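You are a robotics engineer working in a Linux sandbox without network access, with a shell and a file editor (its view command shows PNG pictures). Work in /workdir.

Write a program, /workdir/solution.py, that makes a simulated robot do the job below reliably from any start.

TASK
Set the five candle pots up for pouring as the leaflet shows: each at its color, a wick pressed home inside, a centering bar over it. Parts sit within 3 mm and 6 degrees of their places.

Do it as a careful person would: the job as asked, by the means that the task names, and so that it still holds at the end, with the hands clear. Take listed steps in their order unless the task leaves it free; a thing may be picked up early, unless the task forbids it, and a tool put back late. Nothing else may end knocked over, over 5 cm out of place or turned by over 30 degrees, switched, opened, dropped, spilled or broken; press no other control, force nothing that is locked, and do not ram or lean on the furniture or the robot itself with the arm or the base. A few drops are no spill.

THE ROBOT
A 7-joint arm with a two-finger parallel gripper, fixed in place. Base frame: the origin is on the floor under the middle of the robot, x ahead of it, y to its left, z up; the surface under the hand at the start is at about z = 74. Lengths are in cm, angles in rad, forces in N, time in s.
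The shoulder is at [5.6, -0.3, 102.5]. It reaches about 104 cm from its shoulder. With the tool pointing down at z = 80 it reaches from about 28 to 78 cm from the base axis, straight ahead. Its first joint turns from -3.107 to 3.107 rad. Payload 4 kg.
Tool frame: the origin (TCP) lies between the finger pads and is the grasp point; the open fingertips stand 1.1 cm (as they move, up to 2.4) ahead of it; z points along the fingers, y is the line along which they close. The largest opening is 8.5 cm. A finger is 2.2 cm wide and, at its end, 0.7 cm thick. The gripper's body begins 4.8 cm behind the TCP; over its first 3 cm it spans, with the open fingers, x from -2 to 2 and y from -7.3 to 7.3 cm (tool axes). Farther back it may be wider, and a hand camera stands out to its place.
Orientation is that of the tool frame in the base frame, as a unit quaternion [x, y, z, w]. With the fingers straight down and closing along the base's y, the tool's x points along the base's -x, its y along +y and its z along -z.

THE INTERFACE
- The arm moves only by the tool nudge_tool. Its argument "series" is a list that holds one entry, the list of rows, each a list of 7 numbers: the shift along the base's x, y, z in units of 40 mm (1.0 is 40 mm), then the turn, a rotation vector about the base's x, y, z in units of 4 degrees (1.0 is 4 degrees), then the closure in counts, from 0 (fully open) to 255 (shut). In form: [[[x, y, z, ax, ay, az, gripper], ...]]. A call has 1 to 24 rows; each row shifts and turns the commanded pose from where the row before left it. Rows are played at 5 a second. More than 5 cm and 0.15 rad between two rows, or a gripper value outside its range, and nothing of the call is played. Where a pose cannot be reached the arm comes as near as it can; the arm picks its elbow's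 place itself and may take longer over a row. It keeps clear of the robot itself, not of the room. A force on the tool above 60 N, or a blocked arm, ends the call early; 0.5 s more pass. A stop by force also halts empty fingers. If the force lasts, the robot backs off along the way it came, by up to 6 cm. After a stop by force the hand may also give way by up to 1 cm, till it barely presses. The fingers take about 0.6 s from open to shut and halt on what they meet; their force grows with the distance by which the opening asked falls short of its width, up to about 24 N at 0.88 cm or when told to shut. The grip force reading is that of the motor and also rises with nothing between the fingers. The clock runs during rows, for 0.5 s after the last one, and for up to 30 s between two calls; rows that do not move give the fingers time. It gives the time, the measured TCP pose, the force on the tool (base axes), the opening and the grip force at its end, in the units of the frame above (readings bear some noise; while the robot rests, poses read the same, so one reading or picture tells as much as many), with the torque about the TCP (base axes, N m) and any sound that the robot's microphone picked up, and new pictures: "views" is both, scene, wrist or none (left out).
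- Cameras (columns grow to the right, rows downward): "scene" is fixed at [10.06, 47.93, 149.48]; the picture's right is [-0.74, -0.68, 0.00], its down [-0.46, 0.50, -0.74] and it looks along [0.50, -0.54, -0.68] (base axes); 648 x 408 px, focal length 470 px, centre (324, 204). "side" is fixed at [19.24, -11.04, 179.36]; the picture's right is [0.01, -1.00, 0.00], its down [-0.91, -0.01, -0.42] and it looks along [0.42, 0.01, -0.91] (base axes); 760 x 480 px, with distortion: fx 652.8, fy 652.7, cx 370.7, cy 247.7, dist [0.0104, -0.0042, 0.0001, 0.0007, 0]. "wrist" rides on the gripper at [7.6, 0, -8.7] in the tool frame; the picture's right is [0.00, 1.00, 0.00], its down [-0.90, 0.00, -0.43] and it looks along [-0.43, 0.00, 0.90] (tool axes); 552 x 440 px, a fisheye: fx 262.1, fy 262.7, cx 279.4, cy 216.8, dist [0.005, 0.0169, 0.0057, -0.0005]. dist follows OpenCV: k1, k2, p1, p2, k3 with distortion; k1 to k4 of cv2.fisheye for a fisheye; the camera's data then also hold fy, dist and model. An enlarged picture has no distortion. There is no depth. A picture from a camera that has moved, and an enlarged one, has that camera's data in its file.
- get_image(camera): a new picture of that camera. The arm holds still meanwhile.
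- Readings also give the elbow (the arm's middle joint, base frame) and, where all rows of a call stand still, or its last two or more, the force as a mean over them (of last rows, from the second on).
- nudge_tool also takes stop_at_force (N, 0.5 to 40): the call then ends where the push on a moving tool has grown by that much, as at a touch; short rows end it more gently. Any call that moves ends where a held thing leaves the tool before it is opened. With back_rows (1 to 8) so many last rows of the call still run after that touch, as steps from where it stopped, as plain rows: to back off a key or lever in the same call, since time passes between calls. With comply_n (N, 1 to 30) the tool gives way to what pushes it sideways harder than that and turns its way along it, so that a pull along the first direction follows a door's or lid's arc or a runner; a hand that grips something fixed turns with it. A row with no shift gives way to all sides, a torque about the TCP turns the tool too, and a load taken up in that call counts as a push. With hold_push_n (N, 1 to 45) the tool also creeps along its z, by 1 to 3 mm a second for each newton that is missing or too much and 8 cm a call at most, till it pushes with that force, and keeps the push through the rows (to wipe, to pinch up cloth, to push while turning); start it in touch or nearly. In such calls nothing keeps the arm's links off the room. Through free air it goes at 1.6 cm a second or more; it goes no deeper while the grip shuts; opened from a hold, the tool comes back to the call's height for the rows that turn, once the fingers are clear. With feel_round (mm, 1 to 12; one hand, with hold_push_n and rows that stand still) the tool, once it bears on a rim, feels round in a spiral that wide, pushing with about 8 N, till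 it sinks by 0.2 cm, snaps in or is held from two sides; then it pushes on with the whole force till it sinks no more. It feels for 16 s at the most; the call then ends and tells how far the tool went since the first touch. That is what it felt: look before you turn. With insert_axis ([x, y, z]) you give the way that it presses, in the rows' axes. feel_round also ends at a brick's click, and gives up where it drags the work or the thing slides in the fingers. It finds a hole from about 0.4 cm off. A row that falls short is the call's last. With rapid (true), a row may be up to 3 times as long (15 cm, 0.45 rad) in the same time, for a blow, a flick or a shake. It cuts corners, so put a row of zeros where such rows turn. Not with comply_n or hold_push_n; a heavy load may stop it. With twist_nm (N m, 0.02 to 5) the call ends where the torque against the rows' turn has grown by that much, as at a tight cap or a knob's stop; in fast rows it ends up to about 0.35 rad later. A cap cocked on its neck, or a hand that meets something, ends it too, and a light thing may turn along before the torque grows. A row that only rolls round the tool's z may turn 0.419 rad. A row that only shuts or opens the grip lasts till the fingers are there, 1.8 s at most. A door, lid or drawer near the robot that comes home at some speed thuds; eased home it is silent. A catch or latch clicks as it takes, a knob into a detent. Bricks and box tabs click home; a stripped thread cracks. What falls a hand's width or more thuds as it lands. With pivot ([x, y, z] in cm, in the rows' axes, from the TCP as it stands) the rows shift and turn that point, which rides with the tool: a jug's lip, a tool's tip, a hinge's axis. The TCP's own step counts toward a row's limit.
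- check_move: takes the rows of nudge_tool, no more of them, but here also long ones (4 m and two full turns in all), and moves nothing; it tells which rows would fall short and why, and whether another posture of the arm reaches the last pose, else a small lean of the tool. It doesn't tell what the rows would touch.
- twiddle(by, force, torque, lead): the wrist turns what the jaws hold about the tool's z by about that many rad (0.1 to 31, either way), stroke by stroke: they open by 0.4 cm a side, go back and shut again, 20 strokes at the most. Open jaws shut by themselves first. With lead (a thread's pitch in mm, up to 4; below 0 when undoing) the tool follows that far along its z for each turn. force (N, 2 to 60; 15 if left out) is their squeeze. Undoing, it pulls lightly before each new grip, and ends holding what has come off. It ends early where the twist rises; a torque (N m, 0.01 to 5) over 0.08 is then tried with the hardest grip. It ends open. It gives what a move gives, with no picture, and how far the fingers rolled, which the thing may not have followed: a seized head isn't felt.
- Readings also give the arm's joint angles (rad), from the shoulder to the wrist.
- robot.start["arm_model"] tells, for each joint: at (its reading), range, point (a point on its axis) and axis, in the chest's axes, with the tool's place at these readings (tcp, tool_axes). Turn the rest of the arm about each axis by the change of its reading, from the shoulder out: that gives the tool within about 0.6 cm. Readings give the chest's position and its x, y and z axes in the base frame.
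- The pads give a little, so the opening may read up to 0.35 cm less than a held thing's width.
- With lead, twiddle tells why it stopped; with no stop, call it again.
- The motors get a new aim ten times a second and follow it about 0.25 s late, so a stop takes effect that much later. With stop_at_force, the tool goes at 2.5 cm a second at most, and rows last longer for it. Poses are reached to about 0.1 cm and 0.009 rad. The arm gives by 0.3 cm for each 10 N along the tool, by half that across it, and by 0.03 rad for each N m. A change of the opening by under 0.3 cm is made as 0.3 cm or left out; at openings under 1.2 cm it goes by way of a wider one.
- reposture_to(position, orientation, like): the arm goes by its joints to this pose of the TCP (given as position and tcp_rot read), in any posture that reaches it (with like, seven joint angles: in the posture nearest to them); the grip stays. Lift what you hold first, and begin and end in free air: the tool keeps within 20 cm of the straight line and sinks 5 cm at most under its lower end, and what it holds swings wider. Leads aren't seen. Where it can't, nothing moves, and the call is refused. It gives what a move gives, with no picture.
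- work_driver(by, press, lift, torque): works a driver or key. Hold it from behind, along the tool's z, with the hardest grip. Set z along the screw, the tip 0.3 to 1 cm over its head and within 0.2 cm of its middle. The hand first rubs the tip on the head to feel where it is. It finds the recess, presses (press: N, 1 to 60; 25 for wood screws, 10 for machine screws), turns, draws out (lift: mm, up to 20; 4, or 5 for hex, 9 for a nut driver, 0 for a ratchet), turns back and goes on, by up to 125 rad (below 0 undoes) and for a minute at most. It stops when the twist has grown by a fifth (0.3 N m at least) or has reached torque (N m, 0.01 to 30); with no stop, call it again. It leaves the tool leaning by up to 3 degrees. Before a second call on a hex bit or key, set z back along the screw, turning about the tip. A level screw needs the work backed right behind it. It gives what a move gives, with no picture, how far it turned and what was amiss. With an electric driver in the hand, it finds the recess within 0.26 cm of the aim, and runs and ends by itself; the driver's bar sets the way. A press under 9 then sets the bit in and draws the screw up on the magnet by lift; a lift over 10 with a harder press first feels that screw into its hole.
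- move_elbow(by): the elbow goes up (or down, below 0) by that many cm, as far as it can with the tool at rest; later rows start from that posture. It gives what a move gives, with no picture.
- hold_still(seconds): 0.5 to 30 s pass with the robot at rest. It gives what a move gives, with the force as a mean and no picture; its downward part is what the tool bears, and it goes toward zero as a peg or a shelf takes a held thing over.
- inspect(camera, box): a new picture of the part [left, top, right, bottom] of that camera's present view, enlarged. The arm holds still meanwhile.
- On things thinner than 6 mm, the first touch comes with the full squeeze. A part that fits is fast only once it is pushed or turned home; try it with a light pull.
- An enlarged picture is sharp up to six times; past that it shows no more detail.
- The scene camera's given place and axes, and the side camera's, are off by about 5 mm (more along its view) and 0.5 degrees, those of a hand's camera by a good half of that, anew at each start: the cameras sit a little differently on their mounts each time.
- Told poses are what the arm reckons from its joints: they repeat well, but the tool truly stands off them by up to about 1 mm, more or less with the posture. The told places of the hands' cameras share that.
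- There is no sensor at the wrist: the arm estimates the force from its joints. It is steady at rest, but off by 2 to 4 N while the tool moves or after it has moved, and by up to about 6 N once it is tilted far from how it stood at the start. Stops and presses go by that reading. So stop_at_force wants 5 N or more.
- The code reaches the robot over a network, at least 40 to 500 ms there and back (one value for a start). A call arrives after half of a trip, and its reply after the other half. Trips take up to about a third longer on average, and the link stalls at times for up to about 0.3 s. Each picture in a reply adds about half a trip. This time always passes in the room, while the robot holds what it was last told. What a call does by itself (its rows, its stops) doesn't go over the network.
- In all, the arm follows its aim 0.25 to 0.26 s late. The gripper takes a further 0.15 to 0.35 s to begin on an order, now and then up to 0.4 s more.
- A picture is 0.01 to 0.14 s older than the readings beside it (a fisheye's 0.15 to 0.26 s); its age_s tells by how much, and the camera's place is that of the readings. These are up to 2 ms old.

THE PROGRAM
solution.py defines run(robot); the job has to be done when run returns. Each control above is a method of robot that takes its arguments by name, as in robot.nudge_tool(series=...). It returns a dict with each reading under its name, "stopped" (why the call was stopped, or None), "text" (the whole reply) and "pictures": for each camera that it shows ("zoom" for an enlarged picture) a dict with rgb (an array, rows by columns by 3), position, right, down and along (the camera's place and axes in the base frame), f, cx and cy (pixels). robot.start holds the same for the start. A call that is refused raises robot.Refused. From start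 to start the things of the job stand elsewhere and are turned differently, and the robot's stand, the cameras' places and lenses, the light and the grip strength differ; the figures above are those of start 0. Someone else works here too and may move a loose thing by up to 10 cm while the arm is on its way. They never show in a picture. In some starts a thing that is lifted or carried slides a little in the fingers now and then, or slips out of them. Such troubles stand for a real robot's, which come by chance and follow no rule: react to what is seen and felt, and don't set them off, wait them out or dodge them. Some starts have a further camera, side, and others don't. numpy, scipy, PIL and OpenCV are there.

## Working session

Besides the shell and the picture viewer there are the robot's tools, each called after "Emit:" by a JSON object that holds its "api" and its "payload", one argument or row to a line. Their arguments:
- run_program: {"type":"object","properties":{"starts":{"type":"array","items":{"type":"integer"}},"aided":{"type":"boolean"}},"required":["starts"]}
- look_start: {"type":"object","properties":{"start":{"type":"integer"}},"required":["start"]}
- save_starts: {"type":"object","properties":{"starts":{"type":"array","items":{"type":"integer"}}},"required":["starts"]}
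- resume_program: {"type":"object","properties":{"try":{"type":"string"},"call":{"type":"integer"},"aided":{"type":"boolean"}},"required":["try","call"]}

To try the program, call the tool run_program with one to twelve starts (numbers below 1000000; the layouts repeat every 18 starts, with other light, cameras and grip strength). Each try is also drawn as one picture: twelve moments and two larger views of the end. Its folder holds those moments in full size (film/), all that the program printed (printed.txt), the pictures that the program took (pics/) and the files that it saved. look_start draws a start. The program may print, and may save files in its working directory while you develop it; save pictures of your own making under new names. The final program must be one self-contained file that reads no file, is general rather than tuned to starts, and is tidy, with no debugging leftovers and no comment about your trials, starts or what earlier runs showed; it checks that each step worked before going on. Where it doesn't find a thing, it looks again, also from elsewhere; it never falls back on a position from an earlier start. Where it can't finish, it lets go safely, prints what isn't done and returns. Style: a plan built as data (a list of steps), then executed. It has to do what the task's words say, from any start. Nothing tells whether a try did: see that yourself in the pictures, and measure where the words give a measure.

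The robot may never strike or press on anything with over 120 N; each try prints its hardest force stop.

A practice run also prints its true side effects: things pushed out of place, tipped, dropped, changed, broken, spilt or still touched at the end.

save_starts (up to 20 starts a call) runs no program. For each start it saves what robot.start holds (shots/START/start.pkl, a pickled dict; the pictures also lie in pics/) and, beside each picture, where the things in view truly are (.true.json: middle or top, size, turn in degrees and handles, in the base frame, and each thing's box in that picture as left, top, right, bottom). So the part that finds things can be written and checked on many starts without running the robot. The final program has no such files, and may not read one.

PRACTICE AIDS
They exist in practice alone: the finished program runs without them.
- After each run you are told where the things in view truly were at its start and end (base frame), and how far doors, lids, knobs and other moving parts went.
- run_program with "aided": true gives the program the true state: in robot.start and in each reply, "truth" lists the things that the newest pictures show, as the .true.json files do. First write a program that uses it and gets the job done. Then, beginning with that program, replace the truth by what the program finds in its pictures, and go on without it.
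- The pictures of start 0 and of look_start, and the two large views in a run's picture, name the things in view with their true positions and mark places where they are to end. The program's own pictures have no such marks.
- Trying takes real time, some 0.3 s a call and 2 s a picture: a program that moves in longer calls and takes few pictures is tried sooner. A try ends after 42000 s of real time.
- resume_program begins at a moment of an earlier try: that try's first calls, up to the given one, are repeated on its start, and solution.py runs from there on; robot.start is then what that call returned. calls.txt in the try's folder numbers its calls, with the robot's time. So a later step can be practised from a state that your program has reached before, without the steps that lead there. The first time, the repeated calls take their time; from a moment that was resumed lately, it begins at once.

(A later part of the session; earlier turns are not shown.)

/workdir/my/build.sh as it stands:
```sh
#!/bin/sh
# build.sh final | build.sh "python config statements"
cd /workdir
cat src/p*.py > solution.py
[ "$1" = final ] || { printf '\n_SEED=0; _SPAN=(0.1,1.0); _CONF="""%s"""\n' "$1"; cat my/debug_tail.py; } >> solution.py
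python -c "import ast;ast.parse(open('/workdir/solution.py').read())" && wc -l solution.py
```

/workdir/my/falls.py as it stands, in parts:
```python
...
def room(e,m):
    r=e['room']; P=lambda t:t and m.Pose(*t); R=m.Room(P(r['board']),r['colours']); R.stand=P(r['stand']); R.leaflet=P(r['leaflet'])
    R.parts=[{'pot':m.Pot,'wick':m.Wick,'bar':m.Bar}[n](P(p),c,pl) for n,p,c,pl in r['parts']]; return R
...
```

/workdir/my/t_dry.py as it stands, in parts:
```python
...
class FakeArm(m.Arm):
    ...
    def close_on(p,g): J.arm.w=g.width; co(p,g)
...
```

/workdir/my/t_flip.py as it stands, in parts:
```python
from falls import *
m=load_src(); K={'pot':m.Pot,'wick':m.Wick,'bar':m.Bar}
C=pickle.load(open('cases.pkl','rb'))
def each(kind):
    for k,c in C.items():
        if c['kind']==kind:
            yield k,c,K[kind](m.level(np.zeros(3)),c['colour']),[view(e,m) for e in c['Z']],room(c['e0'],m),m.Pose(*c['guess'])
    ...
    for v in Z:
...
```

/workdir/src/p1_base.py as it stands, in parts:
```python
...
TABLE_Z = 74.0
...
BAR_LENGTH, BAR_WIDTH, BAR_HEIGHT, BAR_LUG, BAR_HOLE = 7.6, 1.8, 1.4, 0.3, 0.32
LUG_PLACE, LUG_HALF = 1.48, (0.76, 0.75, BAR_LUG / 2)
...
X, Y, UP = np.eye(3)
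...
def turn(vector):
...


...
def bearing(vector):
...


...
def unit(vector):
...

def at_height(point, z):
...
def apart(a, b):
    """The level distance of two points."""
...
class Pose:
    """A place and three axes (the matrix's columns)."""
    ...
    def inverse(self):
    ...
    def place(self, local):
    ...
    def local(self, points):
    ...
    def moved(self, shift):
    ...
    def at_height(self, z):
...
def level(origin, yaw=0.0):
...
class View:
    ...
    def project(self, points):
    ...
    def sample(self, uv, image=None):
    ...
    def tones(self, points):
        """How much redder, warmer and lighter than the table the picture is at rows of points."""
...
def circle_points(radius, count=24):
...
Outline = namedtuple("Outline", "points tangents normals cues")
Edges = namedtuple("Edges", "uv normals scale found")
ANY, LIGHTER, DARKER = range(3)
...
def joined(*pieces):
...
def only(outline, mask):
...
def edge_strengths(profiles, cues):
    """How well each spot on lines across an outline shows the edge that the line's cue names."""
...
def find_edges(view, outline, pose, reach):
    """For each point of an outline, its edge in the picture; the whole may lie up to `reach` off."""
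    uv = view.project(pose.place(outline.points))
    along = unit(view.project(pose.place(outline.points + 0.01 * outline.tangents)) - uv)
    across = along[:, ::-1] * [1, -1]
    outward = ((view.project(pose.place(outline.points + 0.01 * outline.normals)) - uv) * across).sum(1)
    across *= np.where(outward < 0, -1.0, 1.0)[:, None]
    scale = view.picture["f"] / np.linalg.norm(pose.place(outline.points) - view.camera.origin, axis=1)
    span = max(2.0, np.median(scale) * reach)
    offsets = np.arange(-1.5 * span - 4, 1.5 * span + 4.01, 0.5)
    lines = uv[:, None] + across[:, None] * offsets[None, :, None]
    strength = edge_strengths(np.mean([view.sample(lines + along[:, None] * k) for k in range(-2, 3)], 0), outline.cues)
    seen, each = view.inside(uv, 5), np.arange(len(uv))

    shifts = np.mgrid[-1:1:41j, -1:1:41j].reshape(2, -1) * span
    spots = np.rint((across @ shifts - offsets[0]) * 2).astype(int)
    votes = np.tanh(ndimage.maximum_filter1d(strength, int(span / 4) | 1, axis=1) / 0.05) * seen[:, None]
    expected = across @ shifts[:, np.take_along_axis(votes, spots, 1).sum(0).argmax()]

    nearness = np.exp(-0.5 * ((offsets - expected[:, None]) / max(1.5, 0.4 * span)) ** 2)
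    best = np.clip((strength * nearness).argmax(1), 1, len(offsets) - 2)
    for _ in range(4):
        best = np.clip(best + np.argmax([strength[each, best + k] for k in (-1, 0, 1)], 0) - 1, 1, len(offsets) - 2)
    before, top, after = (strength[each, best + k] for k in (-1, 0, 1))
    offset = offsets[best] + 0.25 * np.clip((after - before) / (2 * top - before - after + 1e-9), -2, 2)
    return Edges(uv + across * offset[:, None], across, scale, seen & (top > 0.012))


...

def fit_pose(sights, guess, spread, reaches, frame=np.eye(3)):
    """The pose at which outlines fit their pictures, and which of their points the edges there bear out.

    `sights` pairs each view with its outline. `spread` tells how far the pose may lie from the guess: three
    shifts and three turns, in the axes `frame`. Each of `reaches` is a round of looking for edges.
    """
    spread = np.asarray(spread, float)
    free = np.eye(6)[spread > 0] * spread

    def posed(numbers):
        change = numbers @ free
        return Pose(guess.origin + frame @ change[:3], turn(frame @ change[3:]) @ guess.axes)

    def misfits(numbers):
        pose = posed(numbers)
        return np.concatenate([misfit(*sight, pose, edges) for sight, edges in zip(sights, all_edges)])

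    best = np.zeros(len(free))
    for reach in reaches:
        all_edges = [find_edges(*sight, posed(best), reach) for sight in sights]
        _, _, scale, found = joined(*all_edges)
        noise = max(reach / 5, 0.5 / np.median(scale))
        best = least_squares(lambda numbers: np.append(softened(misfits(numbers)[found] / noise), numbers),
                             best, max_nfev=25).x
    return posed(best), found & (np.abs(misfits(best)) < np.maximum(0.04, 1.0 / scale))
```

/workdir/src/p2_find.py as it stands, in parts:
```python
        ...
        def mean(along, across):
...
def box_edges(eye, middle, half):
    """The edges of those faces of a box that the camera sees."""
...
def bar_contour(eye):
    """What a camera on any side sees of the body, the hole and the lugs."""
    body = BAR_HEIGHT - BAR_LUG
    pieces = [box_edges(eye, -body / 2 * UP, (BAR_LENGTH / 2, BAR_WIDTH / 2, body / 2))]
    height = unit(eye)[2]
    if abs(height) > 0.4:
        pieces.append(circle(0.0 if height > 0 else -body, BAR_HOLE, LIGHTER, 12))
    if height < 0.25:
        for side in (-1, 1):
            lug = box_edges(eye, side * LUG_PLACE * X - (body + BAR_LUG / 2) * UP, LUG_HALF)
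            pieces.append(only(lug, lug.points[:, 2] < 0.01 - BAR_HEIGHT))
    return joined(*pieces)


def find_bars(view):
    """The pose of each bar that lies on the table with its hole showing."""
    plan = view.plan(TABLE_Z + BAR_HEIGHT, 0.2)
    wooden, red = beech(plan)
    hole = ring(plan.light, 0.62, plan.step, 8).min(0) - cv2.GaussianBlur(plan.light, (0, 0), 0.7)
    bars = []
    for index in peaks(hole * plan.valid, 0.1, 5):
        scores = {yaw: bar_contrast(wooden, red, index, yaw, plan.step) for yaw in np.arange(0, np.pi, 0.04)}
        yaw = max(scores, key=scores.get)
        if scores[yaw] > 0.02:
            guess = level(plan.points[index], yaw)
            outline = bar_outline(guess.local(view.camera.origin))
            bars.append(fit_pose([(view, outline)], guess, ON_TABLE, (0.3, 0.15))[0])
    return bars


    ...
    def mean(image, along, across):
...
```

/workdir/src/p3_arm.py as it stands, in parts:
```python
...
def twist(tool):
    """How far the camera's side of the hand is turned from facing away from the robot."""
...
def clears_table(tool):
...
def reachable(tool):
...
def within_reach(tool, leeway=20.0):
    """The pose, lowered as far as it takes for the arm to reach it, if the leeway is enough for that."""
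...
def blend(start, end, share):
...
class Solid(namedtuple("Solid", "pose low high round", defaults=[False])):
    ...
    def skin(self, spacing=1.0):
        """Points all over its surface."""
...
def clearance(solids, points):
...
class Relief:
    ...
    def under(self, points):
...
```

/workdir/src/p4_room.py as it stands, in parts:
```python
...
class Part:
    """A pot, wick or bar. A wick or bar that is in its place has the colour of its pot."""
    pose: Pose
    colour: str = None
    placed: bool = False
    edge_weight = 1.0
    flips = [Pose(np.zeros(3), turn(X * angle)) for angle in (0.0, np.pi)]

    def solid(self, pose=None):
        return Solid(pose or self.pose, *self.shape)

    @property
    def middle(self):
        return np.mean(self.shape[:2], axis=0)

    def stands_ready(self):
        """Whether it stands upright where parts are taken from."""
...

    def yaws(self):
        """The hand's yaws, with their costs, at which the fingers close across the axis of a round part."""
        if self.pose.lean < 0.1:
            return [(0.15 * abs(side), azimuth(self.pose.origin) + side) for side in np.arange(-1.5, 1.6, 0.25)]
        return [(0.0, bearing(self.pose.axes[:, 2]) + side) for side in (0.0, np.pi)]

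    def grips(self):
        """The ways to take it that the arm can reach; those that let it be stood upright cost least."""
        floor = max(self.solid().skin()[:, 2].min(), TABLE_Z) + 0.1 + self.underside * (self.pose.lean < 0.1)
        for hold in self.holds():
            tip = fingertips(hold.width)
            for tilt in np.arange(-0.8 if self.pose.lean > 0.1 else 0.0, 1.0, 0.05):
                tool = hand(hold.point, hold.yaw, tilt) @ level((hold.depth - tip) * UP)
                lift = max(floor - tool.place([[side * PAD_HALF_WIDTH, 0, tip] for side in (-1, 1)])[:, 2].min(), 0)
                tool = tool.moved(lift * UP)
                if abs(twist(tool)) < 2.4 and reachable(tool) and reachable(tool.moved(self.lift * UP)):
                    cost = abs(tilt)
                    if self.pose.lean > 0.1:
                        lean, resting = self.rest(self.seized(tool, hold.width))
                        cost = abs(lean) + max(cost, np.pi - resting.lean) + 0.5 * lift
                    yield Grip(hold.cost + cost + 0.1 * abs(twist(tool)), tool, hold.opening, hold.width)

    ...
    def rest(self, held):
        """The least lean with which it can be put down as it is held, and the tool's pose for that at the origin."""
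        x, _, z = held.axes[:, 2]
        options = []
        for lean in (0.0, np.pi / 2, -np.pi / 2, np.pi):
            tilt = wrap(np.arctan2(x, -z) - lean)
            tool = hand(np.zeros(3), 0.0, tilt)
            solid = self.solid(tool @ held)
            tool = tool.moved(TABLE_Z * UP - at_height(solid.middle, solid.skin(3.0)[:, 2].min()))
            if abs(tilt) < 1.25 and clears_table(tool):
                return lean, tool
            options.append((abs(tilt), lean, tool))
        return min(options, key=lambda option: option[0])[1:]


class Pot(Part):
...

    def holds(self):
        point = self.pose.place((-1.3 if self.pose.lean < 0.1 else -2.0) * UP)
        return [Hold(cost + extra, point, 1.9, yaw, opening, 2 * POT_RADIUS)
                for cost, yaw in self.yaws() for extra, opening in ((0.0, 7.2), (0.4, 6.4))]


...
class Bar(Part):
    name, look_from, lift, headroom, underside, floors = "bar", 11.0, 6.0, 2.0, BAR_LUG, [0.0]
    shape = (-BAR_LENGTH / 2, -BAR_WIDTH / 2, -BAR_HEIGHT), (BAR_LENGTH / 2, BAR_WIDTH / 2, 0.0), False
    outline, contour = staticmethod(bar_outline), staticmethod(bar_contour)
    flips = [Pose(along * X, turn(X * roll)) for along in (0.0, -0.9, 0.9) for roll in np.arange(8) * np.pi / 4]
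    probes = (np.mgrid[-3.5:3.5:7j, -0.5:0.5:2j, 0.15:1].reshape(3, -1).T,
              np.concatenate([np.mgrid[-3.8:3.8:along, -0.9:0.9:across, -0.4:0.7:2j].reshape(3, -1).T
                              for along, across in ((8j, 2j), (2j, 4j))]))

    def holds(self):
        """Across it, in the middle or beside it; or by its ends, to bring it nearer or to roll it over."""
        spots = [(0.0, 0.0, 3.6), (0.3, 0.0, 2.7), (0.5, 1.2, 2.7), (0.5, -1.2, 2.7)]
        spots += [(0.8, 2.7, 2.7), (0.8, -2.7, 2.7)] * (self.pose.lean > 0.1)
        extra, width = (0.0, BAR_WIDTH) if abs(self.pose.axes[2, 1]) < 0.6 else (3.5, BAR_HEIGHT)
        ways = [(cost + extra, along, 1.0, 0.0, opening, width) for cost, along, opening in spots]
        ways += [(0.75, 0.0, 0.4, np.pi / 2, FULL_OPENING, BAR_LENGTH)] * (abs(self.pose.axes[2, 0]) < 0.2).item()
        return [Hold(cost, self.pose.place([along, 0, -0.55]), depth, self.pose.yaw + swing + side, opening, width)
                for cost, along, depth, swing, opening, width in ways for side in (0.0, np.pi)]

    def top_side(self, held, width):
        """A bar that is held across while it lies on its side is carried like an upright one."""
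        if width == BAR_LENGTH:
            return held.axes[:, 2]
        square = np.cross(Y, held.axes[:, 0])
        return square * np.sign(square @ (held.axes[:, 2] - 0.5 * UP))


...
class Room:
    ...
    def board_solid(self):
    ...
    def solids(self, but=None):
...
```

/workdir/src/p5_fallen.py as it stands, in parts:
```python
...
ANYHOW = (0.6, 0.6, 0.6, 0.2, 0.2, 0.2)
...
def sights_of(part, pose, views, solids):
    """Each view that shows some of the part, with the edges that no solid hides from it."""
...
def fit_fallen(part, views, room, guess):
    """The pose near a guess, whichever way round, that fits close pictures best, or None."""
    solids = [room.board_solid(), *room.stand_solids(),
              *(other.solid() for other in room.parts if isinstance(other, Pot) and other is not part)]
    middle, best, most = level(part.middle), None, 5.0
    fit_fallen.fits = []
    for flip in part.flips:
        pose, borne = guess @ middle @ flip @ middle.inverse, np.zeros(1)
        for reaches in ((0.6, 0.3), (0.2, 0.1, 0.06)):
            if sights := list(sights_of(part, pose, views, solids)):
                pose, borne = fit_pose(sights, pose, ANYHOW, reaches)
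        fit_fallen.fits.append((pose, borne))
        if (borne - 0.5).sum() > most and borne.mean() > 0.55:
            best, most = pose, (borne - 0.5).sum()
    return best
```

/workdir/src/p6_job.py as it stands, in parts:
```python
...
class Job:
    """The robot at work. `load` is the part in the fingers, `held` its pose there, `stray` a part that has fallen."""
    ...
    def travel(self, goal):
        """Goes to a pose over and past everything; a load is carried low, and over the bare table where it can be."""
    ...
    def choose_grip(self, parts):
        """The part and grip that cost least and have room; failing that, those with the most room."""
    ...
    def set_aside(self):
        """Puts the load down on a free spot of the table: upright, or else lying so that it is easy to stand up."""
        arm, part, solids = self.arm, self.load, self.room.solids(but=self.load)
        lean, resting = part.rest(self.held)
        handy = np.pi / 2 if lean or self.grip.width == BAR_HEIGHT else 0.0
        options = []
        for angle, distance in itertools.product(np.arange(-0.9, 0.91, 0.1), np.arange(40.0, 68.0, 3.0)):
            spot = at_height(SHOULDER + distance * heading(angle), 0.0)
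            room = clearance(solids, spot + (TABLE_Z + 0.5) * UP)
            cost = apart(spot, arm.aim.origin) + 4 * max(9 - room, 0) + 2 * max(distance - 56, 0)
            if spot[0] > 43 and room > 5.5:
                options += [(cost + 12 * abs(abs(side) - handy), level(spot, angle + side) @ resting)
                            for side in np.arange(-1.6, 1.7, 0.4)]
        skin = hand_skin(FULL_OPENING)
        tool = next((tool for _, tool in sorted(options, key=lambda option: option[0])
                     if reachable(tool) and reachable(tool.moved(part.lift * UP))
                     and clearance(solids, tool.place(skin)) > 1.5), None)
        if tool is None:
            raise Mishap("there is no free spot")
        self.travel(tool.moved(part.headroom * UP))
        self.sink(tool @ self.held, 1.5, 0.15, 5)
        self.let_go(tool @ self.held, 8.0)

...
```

```bash
cd /workdir && python - <<'EOF'
p='src/p2_find.py'; s=open(p).read()
a=s[s.index("    if height < 0.25:\n"):s.index("def find_bars(view):")]
b='''    for side in (-1, 1):
        lug = box_edges(eye, side * LUG_PLACE * X - (body + BAR_LUG / 2) * UP, LUG_HALF)
        past_body = np.abs(lug.points[:, 1] + BAR_LUG * eye[1] / max(eye[2], 0.01)) > BAR_WIDTH / 2 + 0.1
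        pieces.append(only(lug, (lug.points[:, 2] < 0.01 - BAR_HEIGHT) & (past_body | (height < 0.25))))
    return joined(*pieces)


'''
s=s.replace(a,b); open(p,'w').write(s)
EOF
cd my && cat > t_tmp.py <<'EOF'
from t_flip import *
for k,c,part,Z,R,g in each('bar'):
    p=m.fit_fallen(part,Z,R,g); rows=[]
    for pose,borne in m.fit_fallen.fits:
        e=np.linalg.norm(part.solid(pose).middle-c['truth']['centre']); st=[];lug=[]
        for v,o in m.sights_of(part,pose,Z,[R.board_solid()]):
            uv=v.project(pose.place(o.points)); al=m.unit(v.project(pose.place(o.points+0.01*o.tangents))-uv); ac=al[:,::-1]*[1,-1]
            ac*=np.where(((v.project(pose.place(o.points+0.01*o.normals))-uv)*ac).sum(1)<0,-1,1)[:,None]
            off=np.arange(-8,8.01,.5); lines=uv[:,None]+ac[:,None]*off[None,:,None]
            S=m.edge_strengths(np.mean([v.sample(lines+al[:,None]*j) for j in range(-2,3)],0),o.cues)
            st.append(S[:,12:21].max(1)); lug.append(o.points[:,2]<-1.35)
        st=np.concatenate(st); lug=np.concatenate(lug)
        rows.append(((borne-.5).sum(),e,np.degrees(pose.lean),(np.tanh(st/0.03)-0.5).sum(),lug.sum(),np.median(st[lug]) if lug.any() else 0,np.median(st[~lug]),part.solid(pose).skin()[:,2].min()))
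    rows.sort(key=lambda r:-r[0]); u=[]
    for r in rows:
        if not any(abs(r[1]-q[1])<0.08 and abs(r[2]-q[2])<15 for q in u): u.append(r)
    print(k[0][1:],c['truth']['tilt'],*['| %.0f e%.2f @%.0f s%.0f lug%d %.3f/%.3f z%.2f'%r for r in u[:2]])
EOF
python t_tmp.py
```

```text
17_start6 90 | 119 e0.17 @88 s159 lug84 0.045/0.096 z73.98 | 51 e0.32 @84 s116 lug110 0.026/0.071 z73.95
17_start6 90 | 110 e0.12 @90 s148 lug120 0.085/0.088 z73.94 | 68 e0.22 @90 s87 lug44 0.009/0.085 z73.93
17_start6 0 | -146 e0.52 @46 s-144 lug0 0.000/0.000 z73.39 | -152 e1.35 @46 s-149 lug0 0.000/0.000 z73.39
17_start7 90 | 102 e0.13 @89 s132 lug100 0.064/0.082 z73.89 | 64 e0.25 @90 s82 lug44 0.009/0.081 z73.93
17_start9 0 | 88 e0.12 @1 s112 lug0 0.000/0.098 z73.97 | 46 e0.31 @180 s90 lug120 0.006/0.095 z74.26
19_start1 0 | 114 e0.14 @0 s145 lug0 0.000/0.075 z73.95 | 47 e0.31 @179 s113 lug160 0.005/0.074 z74.25
19_start1 0 | 92 e0.14 @1 s147 lug0 0.000/0.084 z73.87 | 44 e0.58 @84 s77 lug89 0.020/0.051 z73.44
19_start1 0 | 131 e0.15 @1 s150 lug0 0.000/0.087 z73.95 | 82 e0.32 @179 s126 lug160 0.006/0.085 z74.27
19_start2 90 | 54 e0.08 @89 s125 lug64 0.081/0.084 z73.89 | 40 e0.35 @91 s100 lug100 0.015/0.077 z73.96
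19_start2 0 | 102 e0.10 @0 s122 lug0 0.000/0.104 z73.91 | 48 e0.21 @180 s110 lug120 0.008/0.105 z74.20
19_start2 56 | 118 e0.09 @57 s165 lug38 0.048/0.099 z73.78 | 116 e0.31 @123 s151 lug160 0.013/0.099 z73.95
19_start2 0 | 110 e0.08 @0 s114 lug0 0.000/0.120 z73.91 | 42 e0.22 @70 s63 lug80 0.052/0.038 z73.45
19_start2 0 | 100 e0.07 @1 s107 lug0 0.000/0.115 z73.92 | 53 e0.26 @179 s88 lug120 0.008/0.116 z74.22
20_start4 0 | 134 e0.16 @1 s152 lug0 0.000/0.103 z73.94 | 89 e0.30 @179 s139 lug160 0.009/0.103 z74.23
20_start10 0 | 121 e0.02 @0 s154 lug0 0.000/0.135 z73.99 | 61 e0.31 @179 s124 lug160 0.005/0.135 z74.29
20_start11 90 | 80 e0.33 @91 s111 lug120 0.022/0.083 z73.96 | 62 e0.12 @84 s96 lug38 0.063/0.065 z73.89
20_start11 180 | 114 e0.31 @1 s115 lug0 0.000/0.108 z73.68 | 106 e0.01 @179 s155 lug120 0.054/0.109 z73.97
20_start11 180 | 102 e0.06 @179 s153 lug120 0.058/0.107 z73.96 | 95 e0.33 @0 s112 lug0 0.000/0.107 z73.67
20_start11 90 | 70 e0.10 @90 s123 lug60 0.046/0.103 z73.94 | 53 e0.38 @90 s99 lug60 0.010/0.103 z73.93
20_start11 90 | 80 e0.08 @90 s126 lug60 0.077/0.110 z73.94 | 69 e0.34 @90 s100 lug60 0.010/0.109 z73.93
20_start11 90 | 86 e0.05 @90 s125 lug60 0.064/0.109 z73.96 | 73 e0.32 @90 s101 lug60 0.009/0.110 z73.95
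20_start11 90 | 82 e0.11 @90 s122 lug60 0.056/0.087 z73.94 | 72 e0.38 @90 s98 lug60 0.010/0.089 z73.94
```

```bash
cd /workdir && python - <<'EOF'
p='src/p1_base.py'; s=open(p).read()
def rep(a,b):
    global s
    assert s.count(a)==1,(s.count(a),a); s=s.replace(a,b)
rep('Edges = namedtuple("Edges", "uv normals scale found")','Edges = namedtuple("Edges", "uv normals scale found strength")')
rep("seen & (top > 0.012))","seen & (top > 0.012), top)")
rep("def fit_pose(sights, guess, spread, reaches, frame=np.eye(3)):","def fit_pose(sights, guess, spread, reaches, frame=np.eye(3), faintest=0.0):")
rep("three turns, in the axes `frame`. Each of `reaches` is a round of looking for edges.\n","three turns, in the axes `frame`. Each of `reaches` is a round of looking for edges. An edge\n    weaker than `faintest` bears nothing out.\n")
rep("_, _, scale, found = joined(*all_edges)","_, _, scale, found, strength = joined(*all_edges)")
rep("return posed(best), found & (np.abs","return posed(best), found & (strength > faintest) & (np.abs")
open(p,'w').write(s)
p='src/p5_fallen.py'; s=open(p).read()
rep("fit_pose(sights, pose, ANYHOW, reaches)","fit_pose(sights, pose, ANYHOW, reaches, faintest=part.faintest)")
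rep("(borne - 0.5).sum() > most and borne.mean() > 0.55:\n            best, most = pose, (borne - 0.5).sum()","(merit := (borne - 0.5).sum() + part.signs(pose, views)) > most and borne.mean() > 0.5:\n            best, most = pose, merit")
rep("best, most = level(part.middle), None, 5.0","best, most = level(part.middle), None, 15.0")
open(p,'w').write(s)
p='src/p4_room.py'; s=open(p).read()
rep("    edge_weight = 1.0\n","    edge_weight, faintest = 1.0, 0.0\n")
rep('''    def yaws(self):
''','''    def signs(self, pose, views):
        """How much the pictures speak for a pose, besides its edges."""
        return 0.0

    def yaws(self):
''')
rep('''    def holds(self):
        point = self.pose.place((-1.3''','''    def signs(self, pose, views):
        """The mouth is dark within its rim, and the foot is not."""
        middle, votes = pose @ level(self.middle), 0.0
        for view in views:
            eye = middle.local(view.camera.origin)
            end = np.sign(eye[2])
            if end * unit(eye + end * self.middle)[2] > 0.2:
                rim, *inside = view.tones(middle.place([circle_points(radius) - end * self.middle
                                                        for radius in (2.62, 1.8, 1.0)])).light
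                votes += end * np.clip(np.median(rim) - np.median(inside) - 0.28, -0.2, 0.2)
        return 400 * votes

    def holds(self):
        point = self.pose.place((-1.3''')
rep("    outline, contour = staticmethod(bar_outline), staticmethod(bar_contour)\n","    outline, contour = staticmethod(bar_outline), staticmethod(bar_contour)\n    faintest = 0.03\n")
open(p,'w').write(s)
EOF
cd my && cat > t_tmp.py <<'EOF'
from t_flip import *
for kind in sys.argv[1:]:
  for k,c,part,Z,R,g in each(kind):
    p=m.fit_fallen(part,Z,R,g); rows=[]
    for pose,borne in m.fit_fallen.fits:
        e=np.linalg.norm(part.solid(pose).middle-c['truth']['centre'])
        rows.append(((borne-.5).sum()+part.signs(pose,Z),borne.mean(),e,np.degrees(pose.lean)))
    rows.sort(key=lambda r:-r[0]); u=[]
    for r in rows:
        if kind=='pot' or not any(abs(r[2]-q[2])<0.08 and abs(r[3]-q[3])<15 for q in u): u.append(r)
    print(k[0][1:],kind,c['truth']['tilt'],*['| %.0f (%.2f) e%.2f @%.0f'%r for r in u[:2]],'' if p else 'NONE')
EOF
python t_tmp.py bar > a.txt & python t_tmp.py pot wick > b.txt; wait; cat a.txt b.txt
```

```text
17_start6 bar 90 | 90 (0.74) e0.17 @88 | -2 (0.49) e0.49 @88 
17_start6 bar 90 | 68 (0.69) e0.12 @90 | 28 (0.60) e0.22 @90 
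17_start6 bar 0 | -146 (0.00) e0.52 @46 | -152 (0.00) e1.35 @46 NONE
17_start7 bar 90 | 53 (0.66) e0.13 @89 | 18 (0.56) e0.25 @90 
17_start9 bar 0 | 80 (0.82) e0.12 @1 | 36 (0.60) e0.31 @180 
19_start1 bar 0 | 99 (0.80) e0.14 @0 | 30 (0.56) e0.31 @179 
19_start1 bar 0 | 80 (0.73) e0.14 @1 | 2 (0.51) e0.26 @179 
19_start1 bar 0 | 109 (0.82) e0.15 @1 | 52 (0.60) e0.32 @179 
19_start2 bar 90 | 44 (0.64) e0.08 @89 | -10 (0.47) e0.35 @91 
19_start2 bar 0 | 98 (0.87) e0.09 @0 | 44 (0.61) e0.21 @180 
19_start2 bar 56 | 98 (0.77) e0.09 @57 | 60 (0.63) e0.31 @123 
19_start2 bar 0 | 92 (0.85) e0.08 @0 | -3 (0.49) e0.22 @70 
19_start2 bar 0 | 75 (0.81) e0.07 @1 | 22 (0.56) e0.26 @179 
20_start4 bar 0 | 127 (0.88) e0.16 @1 | 63 (0.63) e0.30 @179 
20_start10 bar 0 | 109 (0.83) e0.02 @0 | 47 (0.60) e0.31 @179 
20_start11 bar 90 | 26 (0.60) e0.12 @84 | -0 (0.50) e0.33 @91 
20_start11 bar 180 | 90 (0.85) e0.31 @1 | 70 (0.68) e0.01 @179 
20_start11 bar 180 | 83 (0.80) e0.33 @0 | 74 (0.70) e0.06 @179 
20_start11 bar 90 | 49 (0.67) e0.10 @90 | 31 (0.60) e0.38 @90 
20_start11 bar 90 | 59 (0.70) e0.08 @90 | 46 (0.66) e0.34 @90 
20_start11 bar 90 | 63 (0.71) e0.05 @90 | 50 (0.67) e0.33 @90 
20_start11 bar 90 | 59 (0.70) e0.11 @90 | 45 (0.65) e0.38 @90 
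17_start6 pot 0 | 504 (0.83) e0.11 @0 | -231 (0.74) e0.11 @180 
17_start7 pot 0 | 407 (0.86) e0.08 @0 | -154 (0.77) e0.10 @179 
17_start7 pot 90 | 190 (0.76) e0.06 @91 | -3 (0.67) e0.11 @89 
17_start9 pot 0 | 460 (0.73) e0.10 @0 | -257 (0.65) e0.10 @180 
17_start9 pot 0 | 500 (0.80) e0.14 @0 | -250 (0.67) e0.13 @180 
17_start9 pot 90 | 174 (0.72) e0.11 @92 | -35 (0.59) e0.16 @90 
18_start7 pot 0 | 501 (0.80) e0.14 @0 | -215 (0.76) e0.15 @180 
18_start7 pot 0 | 526 (0.87) e0.20 @0 | -201 (0.83) e0.19 @180 
19_start1 pot 0 | 511 (0.84) e0.02 @1 | -182 (0.88) e0.02 @179 
19_start2 pot 0 | 413 (0.87) e0.15 @0 | -148 (0.79) e0.15 @180 
19_start2 pot 0 | 566 (0.91) e0.08 @0 | -178 (0.84) e0.09 @180 
19_start2 pot 0 | 336 (0.53) e0.34 @4 | -358 (0.40) e0.42 @175 
20_start4 pot 0 | 569 (0.95) e0.09 @0 | -180 (0.89) e0.08 @180 
20_start10 pot 90 | 205 (0.65) e0.07 @89 | -135 (0.56) e0.06 @90 
20_start10 pot 90 | 223 (0.67) e0.07 @92 | -68 (0.63) e0.09 @88 
20_start10 pot 0 | 334 (0.70) e0.11 @0 | -169 (0.72) e0.10 @180 
20_start11 pot 90 | 218 (0.64) e0.17 @92 | -64 (0.73) e0.16 @88 
20_start11 pot 180 | 315 (0.73) e0.14 @180 | -147 (0.70) e0.13 @0 
20_start11 pot 0 | 566 (0.94) e0.08 @0 | -165 (0.93) e0.08 @180 
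20_start11 pot 180 | 329 (0.78) e0.14 @180 | -163 (0.67) e0.14 @0 
20_start11 pot 90 | 218 (0.64) e0.12 @92 | -89 (0.69) e0.12 @89 
20_start11 pot 90 | 234 (0.67) e0.07 @90 | -94 (0.68) e0.09 @89 
20_start11 pot 0 | 406 (0.86) e0.07 @0 | -153 (0.77) e0.07 @179 
17_start6 wick 31 | 10 (0.67) e1.29 @31 | 4 (0.56) e2.43 @32 NONE
17_start7 wick 0 | -24 (0.00) e0.63 @2 | -27 (0.00) e0.27 @2 NONE
17_start9 wick 0 | 47 (0.71) e0.17 @0 | 2 (0.51) e0.24 @180 
18_start7 wick 73 | 37 (0.74) e0.05 @73 | 20 (0.66) e0.08 @107 
19_start1 wick 0 | 31 (0.74) e0.23 @0 | -13 (0.44) e0.52 @180 
19_start1 wick 104 | 33 (0.65) e0.12 @104 | -9 (0.46) e1.19 @103 
19_start1 wick 95 | 45 (0.77) e0.14 @94 | 7 (0.54) e0.42 @84 
19_start1 wick 0 | -78 (0.04) e0.20 @2 | -82 (0.01) e2.05 @5 NONE
19_start1 wick 0 | 43 (0.84) e0.19 @0 | 40 (0.81) e0.09 @0 
19_start2 wick 0 | 43 (0.84) e0.10 @0 | 18 (0.58) e0.51 @1 
19_start2 wick 103 | 63 (0.80) e0.08 @103 | -4 (0.48) e0.27 @78 
19_start2 wick 95 | 51 (0.80) e0.11 @95 | 11 (0.57) e0.29 @85 
19_start2 wick 0 | -112 (0.00) e0.39 @0 | -112 (0.00) e0.39 @180 NONE
20_start4 wick 0 | 42 (0.69) e0.21 @0 | 6 (0.54) e1.82 @1 
20_start4 wick 0 | 67 (0.90) e0.12 @0 | 13 (0.58) e0.72 @180 
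20_start11 wick 0 | 61 (0.98) e0.17 @0 | 38 (0.85) e1.51 @0 
```

```bash
cd /workdir && python - <<'EOF'
def rep(a,b):
    global s
    assert s.count(a)==1,(s.count(a),a); s=s.replace(a,b)
p='src/p5_fallen.py'; s=open(p).read()
rep("None, 15.0","None, 5.0")
rep("and borne.mean() > 0.5:","and borne.mean() > 0.53:")
rep("for reaches in ((0.6, 0.3), (0.2, 0.1, 0.06)):","for reaches in ((1.0, 0.6, 0.3) if isinstance(part, Pot) else (0.6, 0.3), (0.2, 0.1, 0.06)):")
open(p,'w').write(s)
p='src/p4_room.py'; s=open(p).read()
rep('''    def holds(self):
        """Across it,''','''    def signs(self, pose, views):
        """The lugs cannot lie below the table's top."""
        return 300 * min(pose.place(-BAR_HEIGHT * UP)[2] - TABLE_Z + 0.1, 0.0)

    def holds(self):
        """Across it,''')
rep('''        if self.pose.lean < 0.1:
            return [(0.15''','''        if np.sin(self.pose.lean) < 0.1:
            return [(0.15''')
rep('''        point = self.pose.place((-1.3 if self.pose.lean < 0.1 else -2.0) * UP)
''','''        point = self.pose.place(np.interp(self.pose.lean, (0.0, 0.3, 2.0, 2.8), (-1.3, -2.0, -2.0, -4.4)) * UP)
''')
rep('''        extra, width = (0.0, BAR_WIDTH) if abs(self.pose.axes[2, 1]) < 0.6 else (3.5, BAR_HEIGHT)
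''','''        extra, width, axis = (0.0, BAR_WIDTH, 1) if abs(self.pose.axes[2, 1]) < 0.6 else (3.5, BAR_HEIGHT, 2)
        yaw = bearing(self.pose.axes[:, axis]) + np.pi / 2
''')
rep("depth, self.pose.yaw + swing + side, opening, width)","depth, yaw + swing + side, opening, width)")
rep('''            tool = tool.moved(TABLE_Z * UP - at_height(solid.middle, solid.skin(3.0)[:, 2].min()))
            if abs(tilt) < 1.25 and clears_table(tool):
''','''            low = solid.skin(3.0)[:, 2].min()
            tool = tool.moved(TABLE_Z * UP - at_height(solid.middle, low))
            steady = lean == 0 or solid.middle[2] - low < 3.3
            if steady and abs(tilt) < 1.25 and clears_table(tool):
''')
rep("            options.append((abs(tilt), lean, tool))\n","            options.append((abs(tilt) + 10 * (not steady), lean, tool))\n")
open(p,'w').write(s)
EOF
cd my; python t_tmp.py bar | grep -E " 180 | 56 " ; python t_tmp.py pot | grep 19_start2
cat > t_grip2.py <<'EOF'
# plans the standing-up of synthetic fallen parts in a recorded room
from t_dry import *
import t_dry,falls
from t_flip import C,K
rng=np.random.default_rng(int(sys.argv[1])); bad=0
c=C['020_start11',0]
for kind,rot,z in [('pot',(np.pi/2,0,0),2.8),('pot',(np.pi,0,0),3.1),('bar',(np.pi/2,0,0),.9),('bar',(np.pi,0,0),.7),('bar',(0,np.pi/2,0),3.8),('bar',(1,0,0),1.0),('wick',(1.66,0,0),1.0)]:
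  res=[]
  for n in range(int(sys.argv[2])):
    R=falls.room(c['e0'],m); part=K[kind](None,'teal' if kind=='pot' else None)
    while True:
        part.pose=m.level([rng.uniform(42,82),rng.uniform(-45,45),74+z],rng.uniform(0,6.3))@m.Pose(np.zeros(3),m.turn(rot))@m.level(-part.middle)
        if m.clearance(R.solids(),part.solid().skin())>1.0 and m.apart(part.solid().middle,m.SHOULDER)<82: break
    R.parts.append(part); at=part.solid().middle
    J=t_dry.J=m.Job.__new__(m.Job); J.arm=FakeArm(); J.room=R; J.load=J.stray=None; out=''
    try:
        for k in range(5):
            _,g=J.choose_grip([part]); J.arm.opening=g.opening; J.arm.w=g.width
            J.travel(g.tool.moved(part.lift*m.UP)); J.close_on(part,g); J.set_aside(); out+='%.0f,'%np.degrees(part.pose.lean)
            if part.stands_ready(): break
        else: out+='LOOP'
    except m.Mishap as e: out+=f'!!{e} {at.round(0)}'
    res.append(out)
  print(kind,np.round(rot,1),res)
EOF
python t_grip2.py 0 14 | grep -v unreach
```

```text
19_start2 bar 56 | 98 (0.77) e0.09 @57 | 60 (0.63) e0.31 @123 
20_start11 bar 180 | 70 (0.68) e0.01 @179 | 28 (0.85) e0.31 @1 
20_start11 bar 180 | 74 (0.70) e0.06 @179 | 15 (0.80) e0.33 @0 
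19_start2 pot 0 | 417 (0.88) e0.15 @0 | -167 (0.73) e0.15 @180 
19_start2 pot 0 | 565 (0.91) e0.08 @0 | -176 (0.85) e0.09 @180 
19_start2 pot 0 | 517 (0.85) e0.16 @0 | -347 (0.43) e0.35 @176 
pot [1.6 0.  0. ] ['90,0,', '!!there is no room for the fingers [79. 28. 77.]', '0,', '90,0,', '0,', '!!there is no clear way [81. 17. 77.]', '0,', '0,', '0,', '0,', '0,', '0,', '0,', '0,']
pot [3.1 0.  0. ] ['90,0,', '90,0,', '90,0,', '180,90,0,', '180,90,0,', '90,0,', '90,0,', '90,0,', '90,0,', '90,0,', '90,0,', '90,0,', '90,!!there is no clear way [49. 42. 77.]', '90,0,']
bar [1.6 0.  0. ] ['0,', '90,0,', '90,90,90,90,90,LOOP', '0,', '90,90,90,90,90,LOOP', '90,0,', '90,90,90,90,90,LOOP', '0,', '!!there is no room for the fingers [79. 17. 75.]', '0,', '90,0,', '0,', '0,', '0,']
bar [3.1 0.  0. ] ['90,0,', '180,180,180,180,180,LOOP', '180,180,180,180,180,LOOP', '180,180,180,180,180,LOOP', '180,180,180,180,180,LOOP', '90,0,', '180,180,180,180,180,LOOP', '180,90,0,', '180,180,180,180,180,LOOP', '90,90,0,', '180,180,180,180,180,LOOP', '180,180,180,180,180,LOOP', '180,180,180,180,180,LOOP', '180,180,180,180,180,LOOP']
bar [0.  1.6 0. ] ['0,', '!!there is no room for the fingers [81. 30. 78.]', '!!there is no free spot [49.  7. 78.]', '!!there is no free spot [67. -8. 78.]', '!!there is no free spot [70.  8. 78.]', '!!there is no free spot [51. 18. 78.]', '!!there is no free spot [50. 42. 78.]', '!!there is no free spot [63. 31. 78.]', '!!there is no free spot [70. 31. 78.]', '!!there is no free spot [77. 36. 78.]', '!!there is no free spot [50. 12. 78.]', '!!there is no free spot [62. 28. 78.]', '0,', '!!there is no free spot [45. 25. 78.]']
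bar [1 0 0] ['0,', '90,90,90,90,90,LOOP', '0,', '0,', '0,', '0,', '0,', '0,', '90,0,', '0,', '0,', '0,', '0,', '0,']
wick [1.7 0.  0. ] ['0,', '90,0,', '0,', '0,', '90,0,', '90,0,', '!!there is no room for the fingers [76. 35. 75.]', '0,', '90,0,', '0,', '0,', '!!there is no room for the fingers [76. 35. 75.]', '0,', '90,0,']
```

```bash
cd /workdir && python - <<'EOF'
def rep(a,b):
    global s
    assert s.count(a)==1,(s.count(a),a); s=s.replace(a,b)
p='src/p4_room.py'; s=open(p).read()
rep("cost = abs(lean) + max(cost","cost = 1.6 * abs(lean) + max(cost")
open(p,'w').write(s)
p='my/t_grip2.py'; s=open(p).read()
rep("J.close_on(part,g); J.set_aside(); out+='%.0f,'%np.degrees(part.pose.lean)",
"""true=part.pose; J.close_on(part,g); h=J.held; true=J.arm.aim.inverse@true; J.set_aside()
            if g.width==m.BAR_HEIGHT: p=part.pose@h.inverse@true; part.pose=p.moved((74.9-part.solid(p).middle[2])*m.UP)
            out+=('(w%.1f tw%.1f t%.1f r%.0f)'%(g.width,m.twist(g.tool),np.pi-g.tool.lean,m.apart(g.tool.origin,m.SHOULDER)) if len(sys.argv)>3 else '')+'%.0f,'%np.degrees(part.pose.lean)""")
rep("  res=[]\n","  res=[]\n  if len(sys.argv)>3 and kind!=sys.argv[3]: continue\n")
rep("print(kind,np.round(rot,1),res)","print(kind,np.round(rot,1),*([r for r in res if len(r)>50] if len(sys.argv)>3 else res),sep='\\n  ' if len(sys.argv)>3 else ' ')")
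open(p,'w').write(s)
EOF
cd my; python t_grip2.py 0 10 bar | grep -v unreach
```

```text
bar
  [1.6 0.  0. ]
  (w1.4 tw-0.4 t0.3 r78)90,(w7.6 tw0.0 t0.0 r58)90,(w7.6 tw1.6 t0.0 r58)90,(w7.6 tw1.6 t0.0 r58)90,(w7.6 tw1.6 t0.0 r58)90,LOOP
  (w1.4 tw-0.4 t0.0 r54)90,(w7.6 tw0.0 t0.0 r49)90,(w7.6 tw1.6 t0.9 r49)0,
bar
  [3.1 0.  0. ]
  (w7.6 tw0.1 t1.0 r59)90,(w7.6 tw1.6 t0.0 r55)90,(w7.6 tw1.6 t0.0 r55)90,(w7.6 tw1.6 t0.0 r55)90,(w7.6 tw1.6 t0.0 r55)90,LOOP
  (w1.8 tw0.3 t0.0 r60)180,(w7.6 tw0.0 t0.9 r54)90,(w7.6 tw-1.2 t0.0 r55)90,(w7.6 tw1.6 t0.9 r55)0,
  (w1.8 tw0.4 t0.0 r67)180,(w7.6 tw0.0 t0.9 r54)90,(w7.6 tw-1.2 t0.0 r55)90,(w7.6 tw1.6 t0.9 r55)0,
  (w7.6 tw0.0 t0.3 r65)180,(w7.6 tw1.6 t0.7 r40)90,(w7.6 tw1.6 t0.7 r40)0,
bar
  [0.  1.6 0. ]
bar
  [1 0 0]
```

```bash
cd /workdir && sed -i 's/+ 2 \* max(distance - 56, 0)/+ 3 * max(distance - 49, 0)/' src/p6_job.py && cd my && (python t_grip2.py 0 20 | grep -v unreach > a.txt & python t_grip2.py 1 20 | grep -v unreach > b.txt; wait; cat a.txt b.txt | grep -v "^bar \[0. ")
```

```text
pot [1.6 0.  0. ] 90,0, !!there is no room for the fingers [79. 28. 77.] 0, 90,0, 0, 0, 0, 0, 0, 0, 0, 0, 0, 0, 90,0, 0, 0, !!there is no room for the fingers [77. 28. 77.] 90,0, 0,
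pot [3.1 0.  0. ] 90,0, 90,0, 90,0, 90,0, 90,0, 90,0, 90,0, 180,90,0, 90,0, 90,0, 180,90,0, 90,0, 90,0, 90,0, 180,90,0, 90,0, 90,0, 90,0, 90,0, 90,0,
bar [1.6 0.  0. ] 90,0, 90,0, 90,0, 90,0, 0, 0, 90,0, 90,0, 90,0, 90,0, 90,0, 90,90,0, 90,0, 90,0, 90,90,0, 90,0, 0, 0, 90,0, 90,90,0,
bar [3.1 0.  0. ] 180,90,0, 180,90,0, 180,90,0, 180,180,180,180,180,LOOP 90,0, 90,0, 180,90,0, 180,180,180,180,180,LOOP 180,90,0, 180,180,180,180,180,LOOP !!there is no clear way [73. 30. 75.] 90,0, 180,180,180,180,180,LOOP 180,90,0, 90,0, 180,180,180,180,180,LOOP 90,0, 90,0, 90,0, 90,0,
bar [1 0 0] 57,0, 0, 0, 0, 0, 0, 0, 0, 0, 0, 57,0, 57,0, 0, 0, 57,0, 57,0, 0, 57,0, 0, 0,
wick [1.7 0.  0. ] 0, !!there is no room for the fingers [78. 23. 75.] 0, !!there is no room for the fingers [77. 34. 75.] 0, !!there is no room for the fingers [78. 32. 75.] 0, 0, 90,0, 0, 90,0, 90,0, 0, 0, 0, 0, 0, !!there is no room for the fingers [75. 32. 75.] 0, 90,0,
pot [1.6 0.  0. ] 0, 0, 0, !!there is no room for the fingers [80. 20. 77.] 0, 0, 90,0, 0, 90,0, !!there is no room for the fingers [71. 30. 77.] 90,0, 0, 0, 0, 0, 0, !!there is no room for the fingers [71. 14. 77.] 90,0, 90,0, 90,0,
pot [3.1 0.  0. ] 90,0, 90,0, 90,0, 90,0, 180,90,0, 90,0, 90,0, 90,0, 90,0, 90,0, 90,0, 90,0, 180,90,0, 90,0, 90,0, 90,0, 90,0, 90,0, 90,0, 180,90,0,
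bar [1.6 0.  0. ] 0, 0, 90,0, 0, 90,0, 0, 0, 90,0, !!there is no clear way [ 75. -40.  75.] !!there is no room for the fingers [75. 38. 75.] 90,90,0, 90,90,0, 0, 90,90,0, 90,0, 90,90,0, 90,0, 90,0, 90,0, 90,90,0,
bar [3.1 0.  0. ] 180,90,0, 180,180,180,180,180,LOOP 180,90,0, 90,0, 90,0, !!there is no room for the fingers [78. 37. 75.] 90,0, 90,0, 180,90,0, 180,90,0, 90,0, 90,0, 180,90,0, 90,0, 180,180,180,180,180,LOOP 180,90,0, 90,0, 90,0, 180,180,180,180,180,LOOP 180,90,0,
bar [1 0 0] 90,0, 0, 0, 0, 0, 57,0, 0, 0, 0, 0, 57,0, 0, 57,0, 0, 57,0, 0, 57,0, 0, 57,0, 0,
wick [1.7 0.  0. ] 0, 0, 0, 90,0, 90,0, 90,0, 0, 90,0, 90,0, 0, 0, 0, 0, 0, 90,0, 90,0, 90,0, 90,0, 0, 0,
```

```bash
cd /workdir && sed -i 's/handy = np.pi \/ 2 if lean or self.grip.width == BAR_HEIGHT else 0.0/handy = np.pi \/ 2 if lean and self.grip.width != BAR_WIDTH else 0.0/' src/p6_job.py && cd my && cat > t_tmp2.py <<'EOF'
import t_dry
from t_dry import *
fw=m.find_way
def dbg(start,goal,skin,relief,headroom,cruise,loaded):
    try: return fw(start,goal,skin,relief,headroom,cruise,loaded)
    except m.Mishap:
        print('start',start.origin,'%.2f'%m.twist(start),start.axes[:,2],'goal',goal.origin,'%.2f'%m.twist(goal),goal.axes[:,2],m.reachable(goal),'cruise',cruise,headroom,loaded)
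        for s in (0,.5,.75,1):
            p=m.blend(start,goal,s); off=skin@p.axes.T
            print('  ',p.origin,'highest %.1f'%m.within_reach(p.at_height(100),26).origin[2],'least %.1f'%(relief.under(p.origin+off)-off[:,2]).max())
        raise
m.find_way=dbg
exec(open('t_grip2.py').read())
EOF
(python t_tmp2.py 0 20 | grep -v unreach > a.txt & python t_tmp2.py 1 20 | grep -v unreach > b.txt; wait; cat a.txt b.txt | grep -vE "^(bar \[0. |pot|wick)")
```

```text
bar [1.6 0.  0. ] 90,0, 90,0, 90,0, 90,0, 0, 0, 90,0, 90,0, 90,0, 90,0, 90,0, 90,0, 90,0, 90,0, 90,0, 90,0, 0, 0, 90,0, 90,0,
start [73.059 29.487 76.635] 1.22 [-0.013  0.198 -0.98 ] goal [48.764 23.362 78.635] -0.00 [ 0.174  0.095 -0.98 ] True cruise 87.5 2.0 True
   [73.059 29.487 76.635] highest 82.9 least 82.8
   [60.911 26.424 77.635] highest 100.0 least 76.6
   [54.838 24.893 78.135] highest 100.0 least 76.6
   [48.764 23.362 78.635] highest 100.0 least 76.6
bar [3.1 0.  0. ] 180,90,0, 180,90,0, 180,90,0, 180,90,0, 90,0, 90,0, 180,90,0, 180,90,0, 180,90,0, 180,90,0, !!there is no clear way [73. 30. 75.] 90,0, 180,90,0, 180,90,0, 90,0, 180,90,0, 90,0, 90,0, 90,0, 90,0,
bar [1 0 0] 57,0, 0, 0, 0, 0, 0, 0, 0, 0, 0, 57,0, 57,0, 0, 0, 57,0, 57,0, 0, 57,0, 0, 0,
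start [ 74.627 -40.731  75.88 ] -2.10 [ 0.565  0.31  -0.765] goal [ 46.22  -13.177  77.495] 0.82 [ 0.671  0.367 -0.644] True cruise 87.5 2.0 True
   [ 74.627 -40.731  75.88 ] highest 86.8 least 75.9
   [ 60.423 -26.954  76.687] highest 100.0 least 78.4
   [ 53.321 -20.066  77.091] highest 100.0 least 78.2
   [ 46.22  -13.177  77.495] highest 100.0 least 75.7
bar [1.6 0.  0. ] 0, 0, 90,0, 0, 90,0, 0, 0, 90,0, !!there is no clear way [ 75. -40.  75.] !!there is no room for the fingers [75. 38. 75.] 90,0, 90,0, 0, 90,0, 90,0, 90,0, 90,0, 90,0, 90,0, 90,0,
bar [3.1 0.  0. ] 180,90,0, 180,90,0, 180,90,0, 90,0, 90,0, !!there is no room for the fingers [78. 37. 75.] 90,0, 90,0, 180,90,0, 180,90,0, 90,0, 90,0, 180,90,0, 90,0, 180,90,0, 180,90,0, 90,0, 90,0, 180,90,0, 180,90,0,
bar [1 0 0] 90,0, 0, 0, 0, 0, 57,0, 0, 0, 0, 0, 57,0, 0, 57,0, 0, 57,0, 0, 57,0, 0, 57,0, 0,
```

```bash
cd /workdir && sh my/build.sh '_DROP.update(pot=.4,wick=.4,bar=.4); _SEED=4; _SPAN=(0.75,1.0)'
```

```text
1783 solution.py
```

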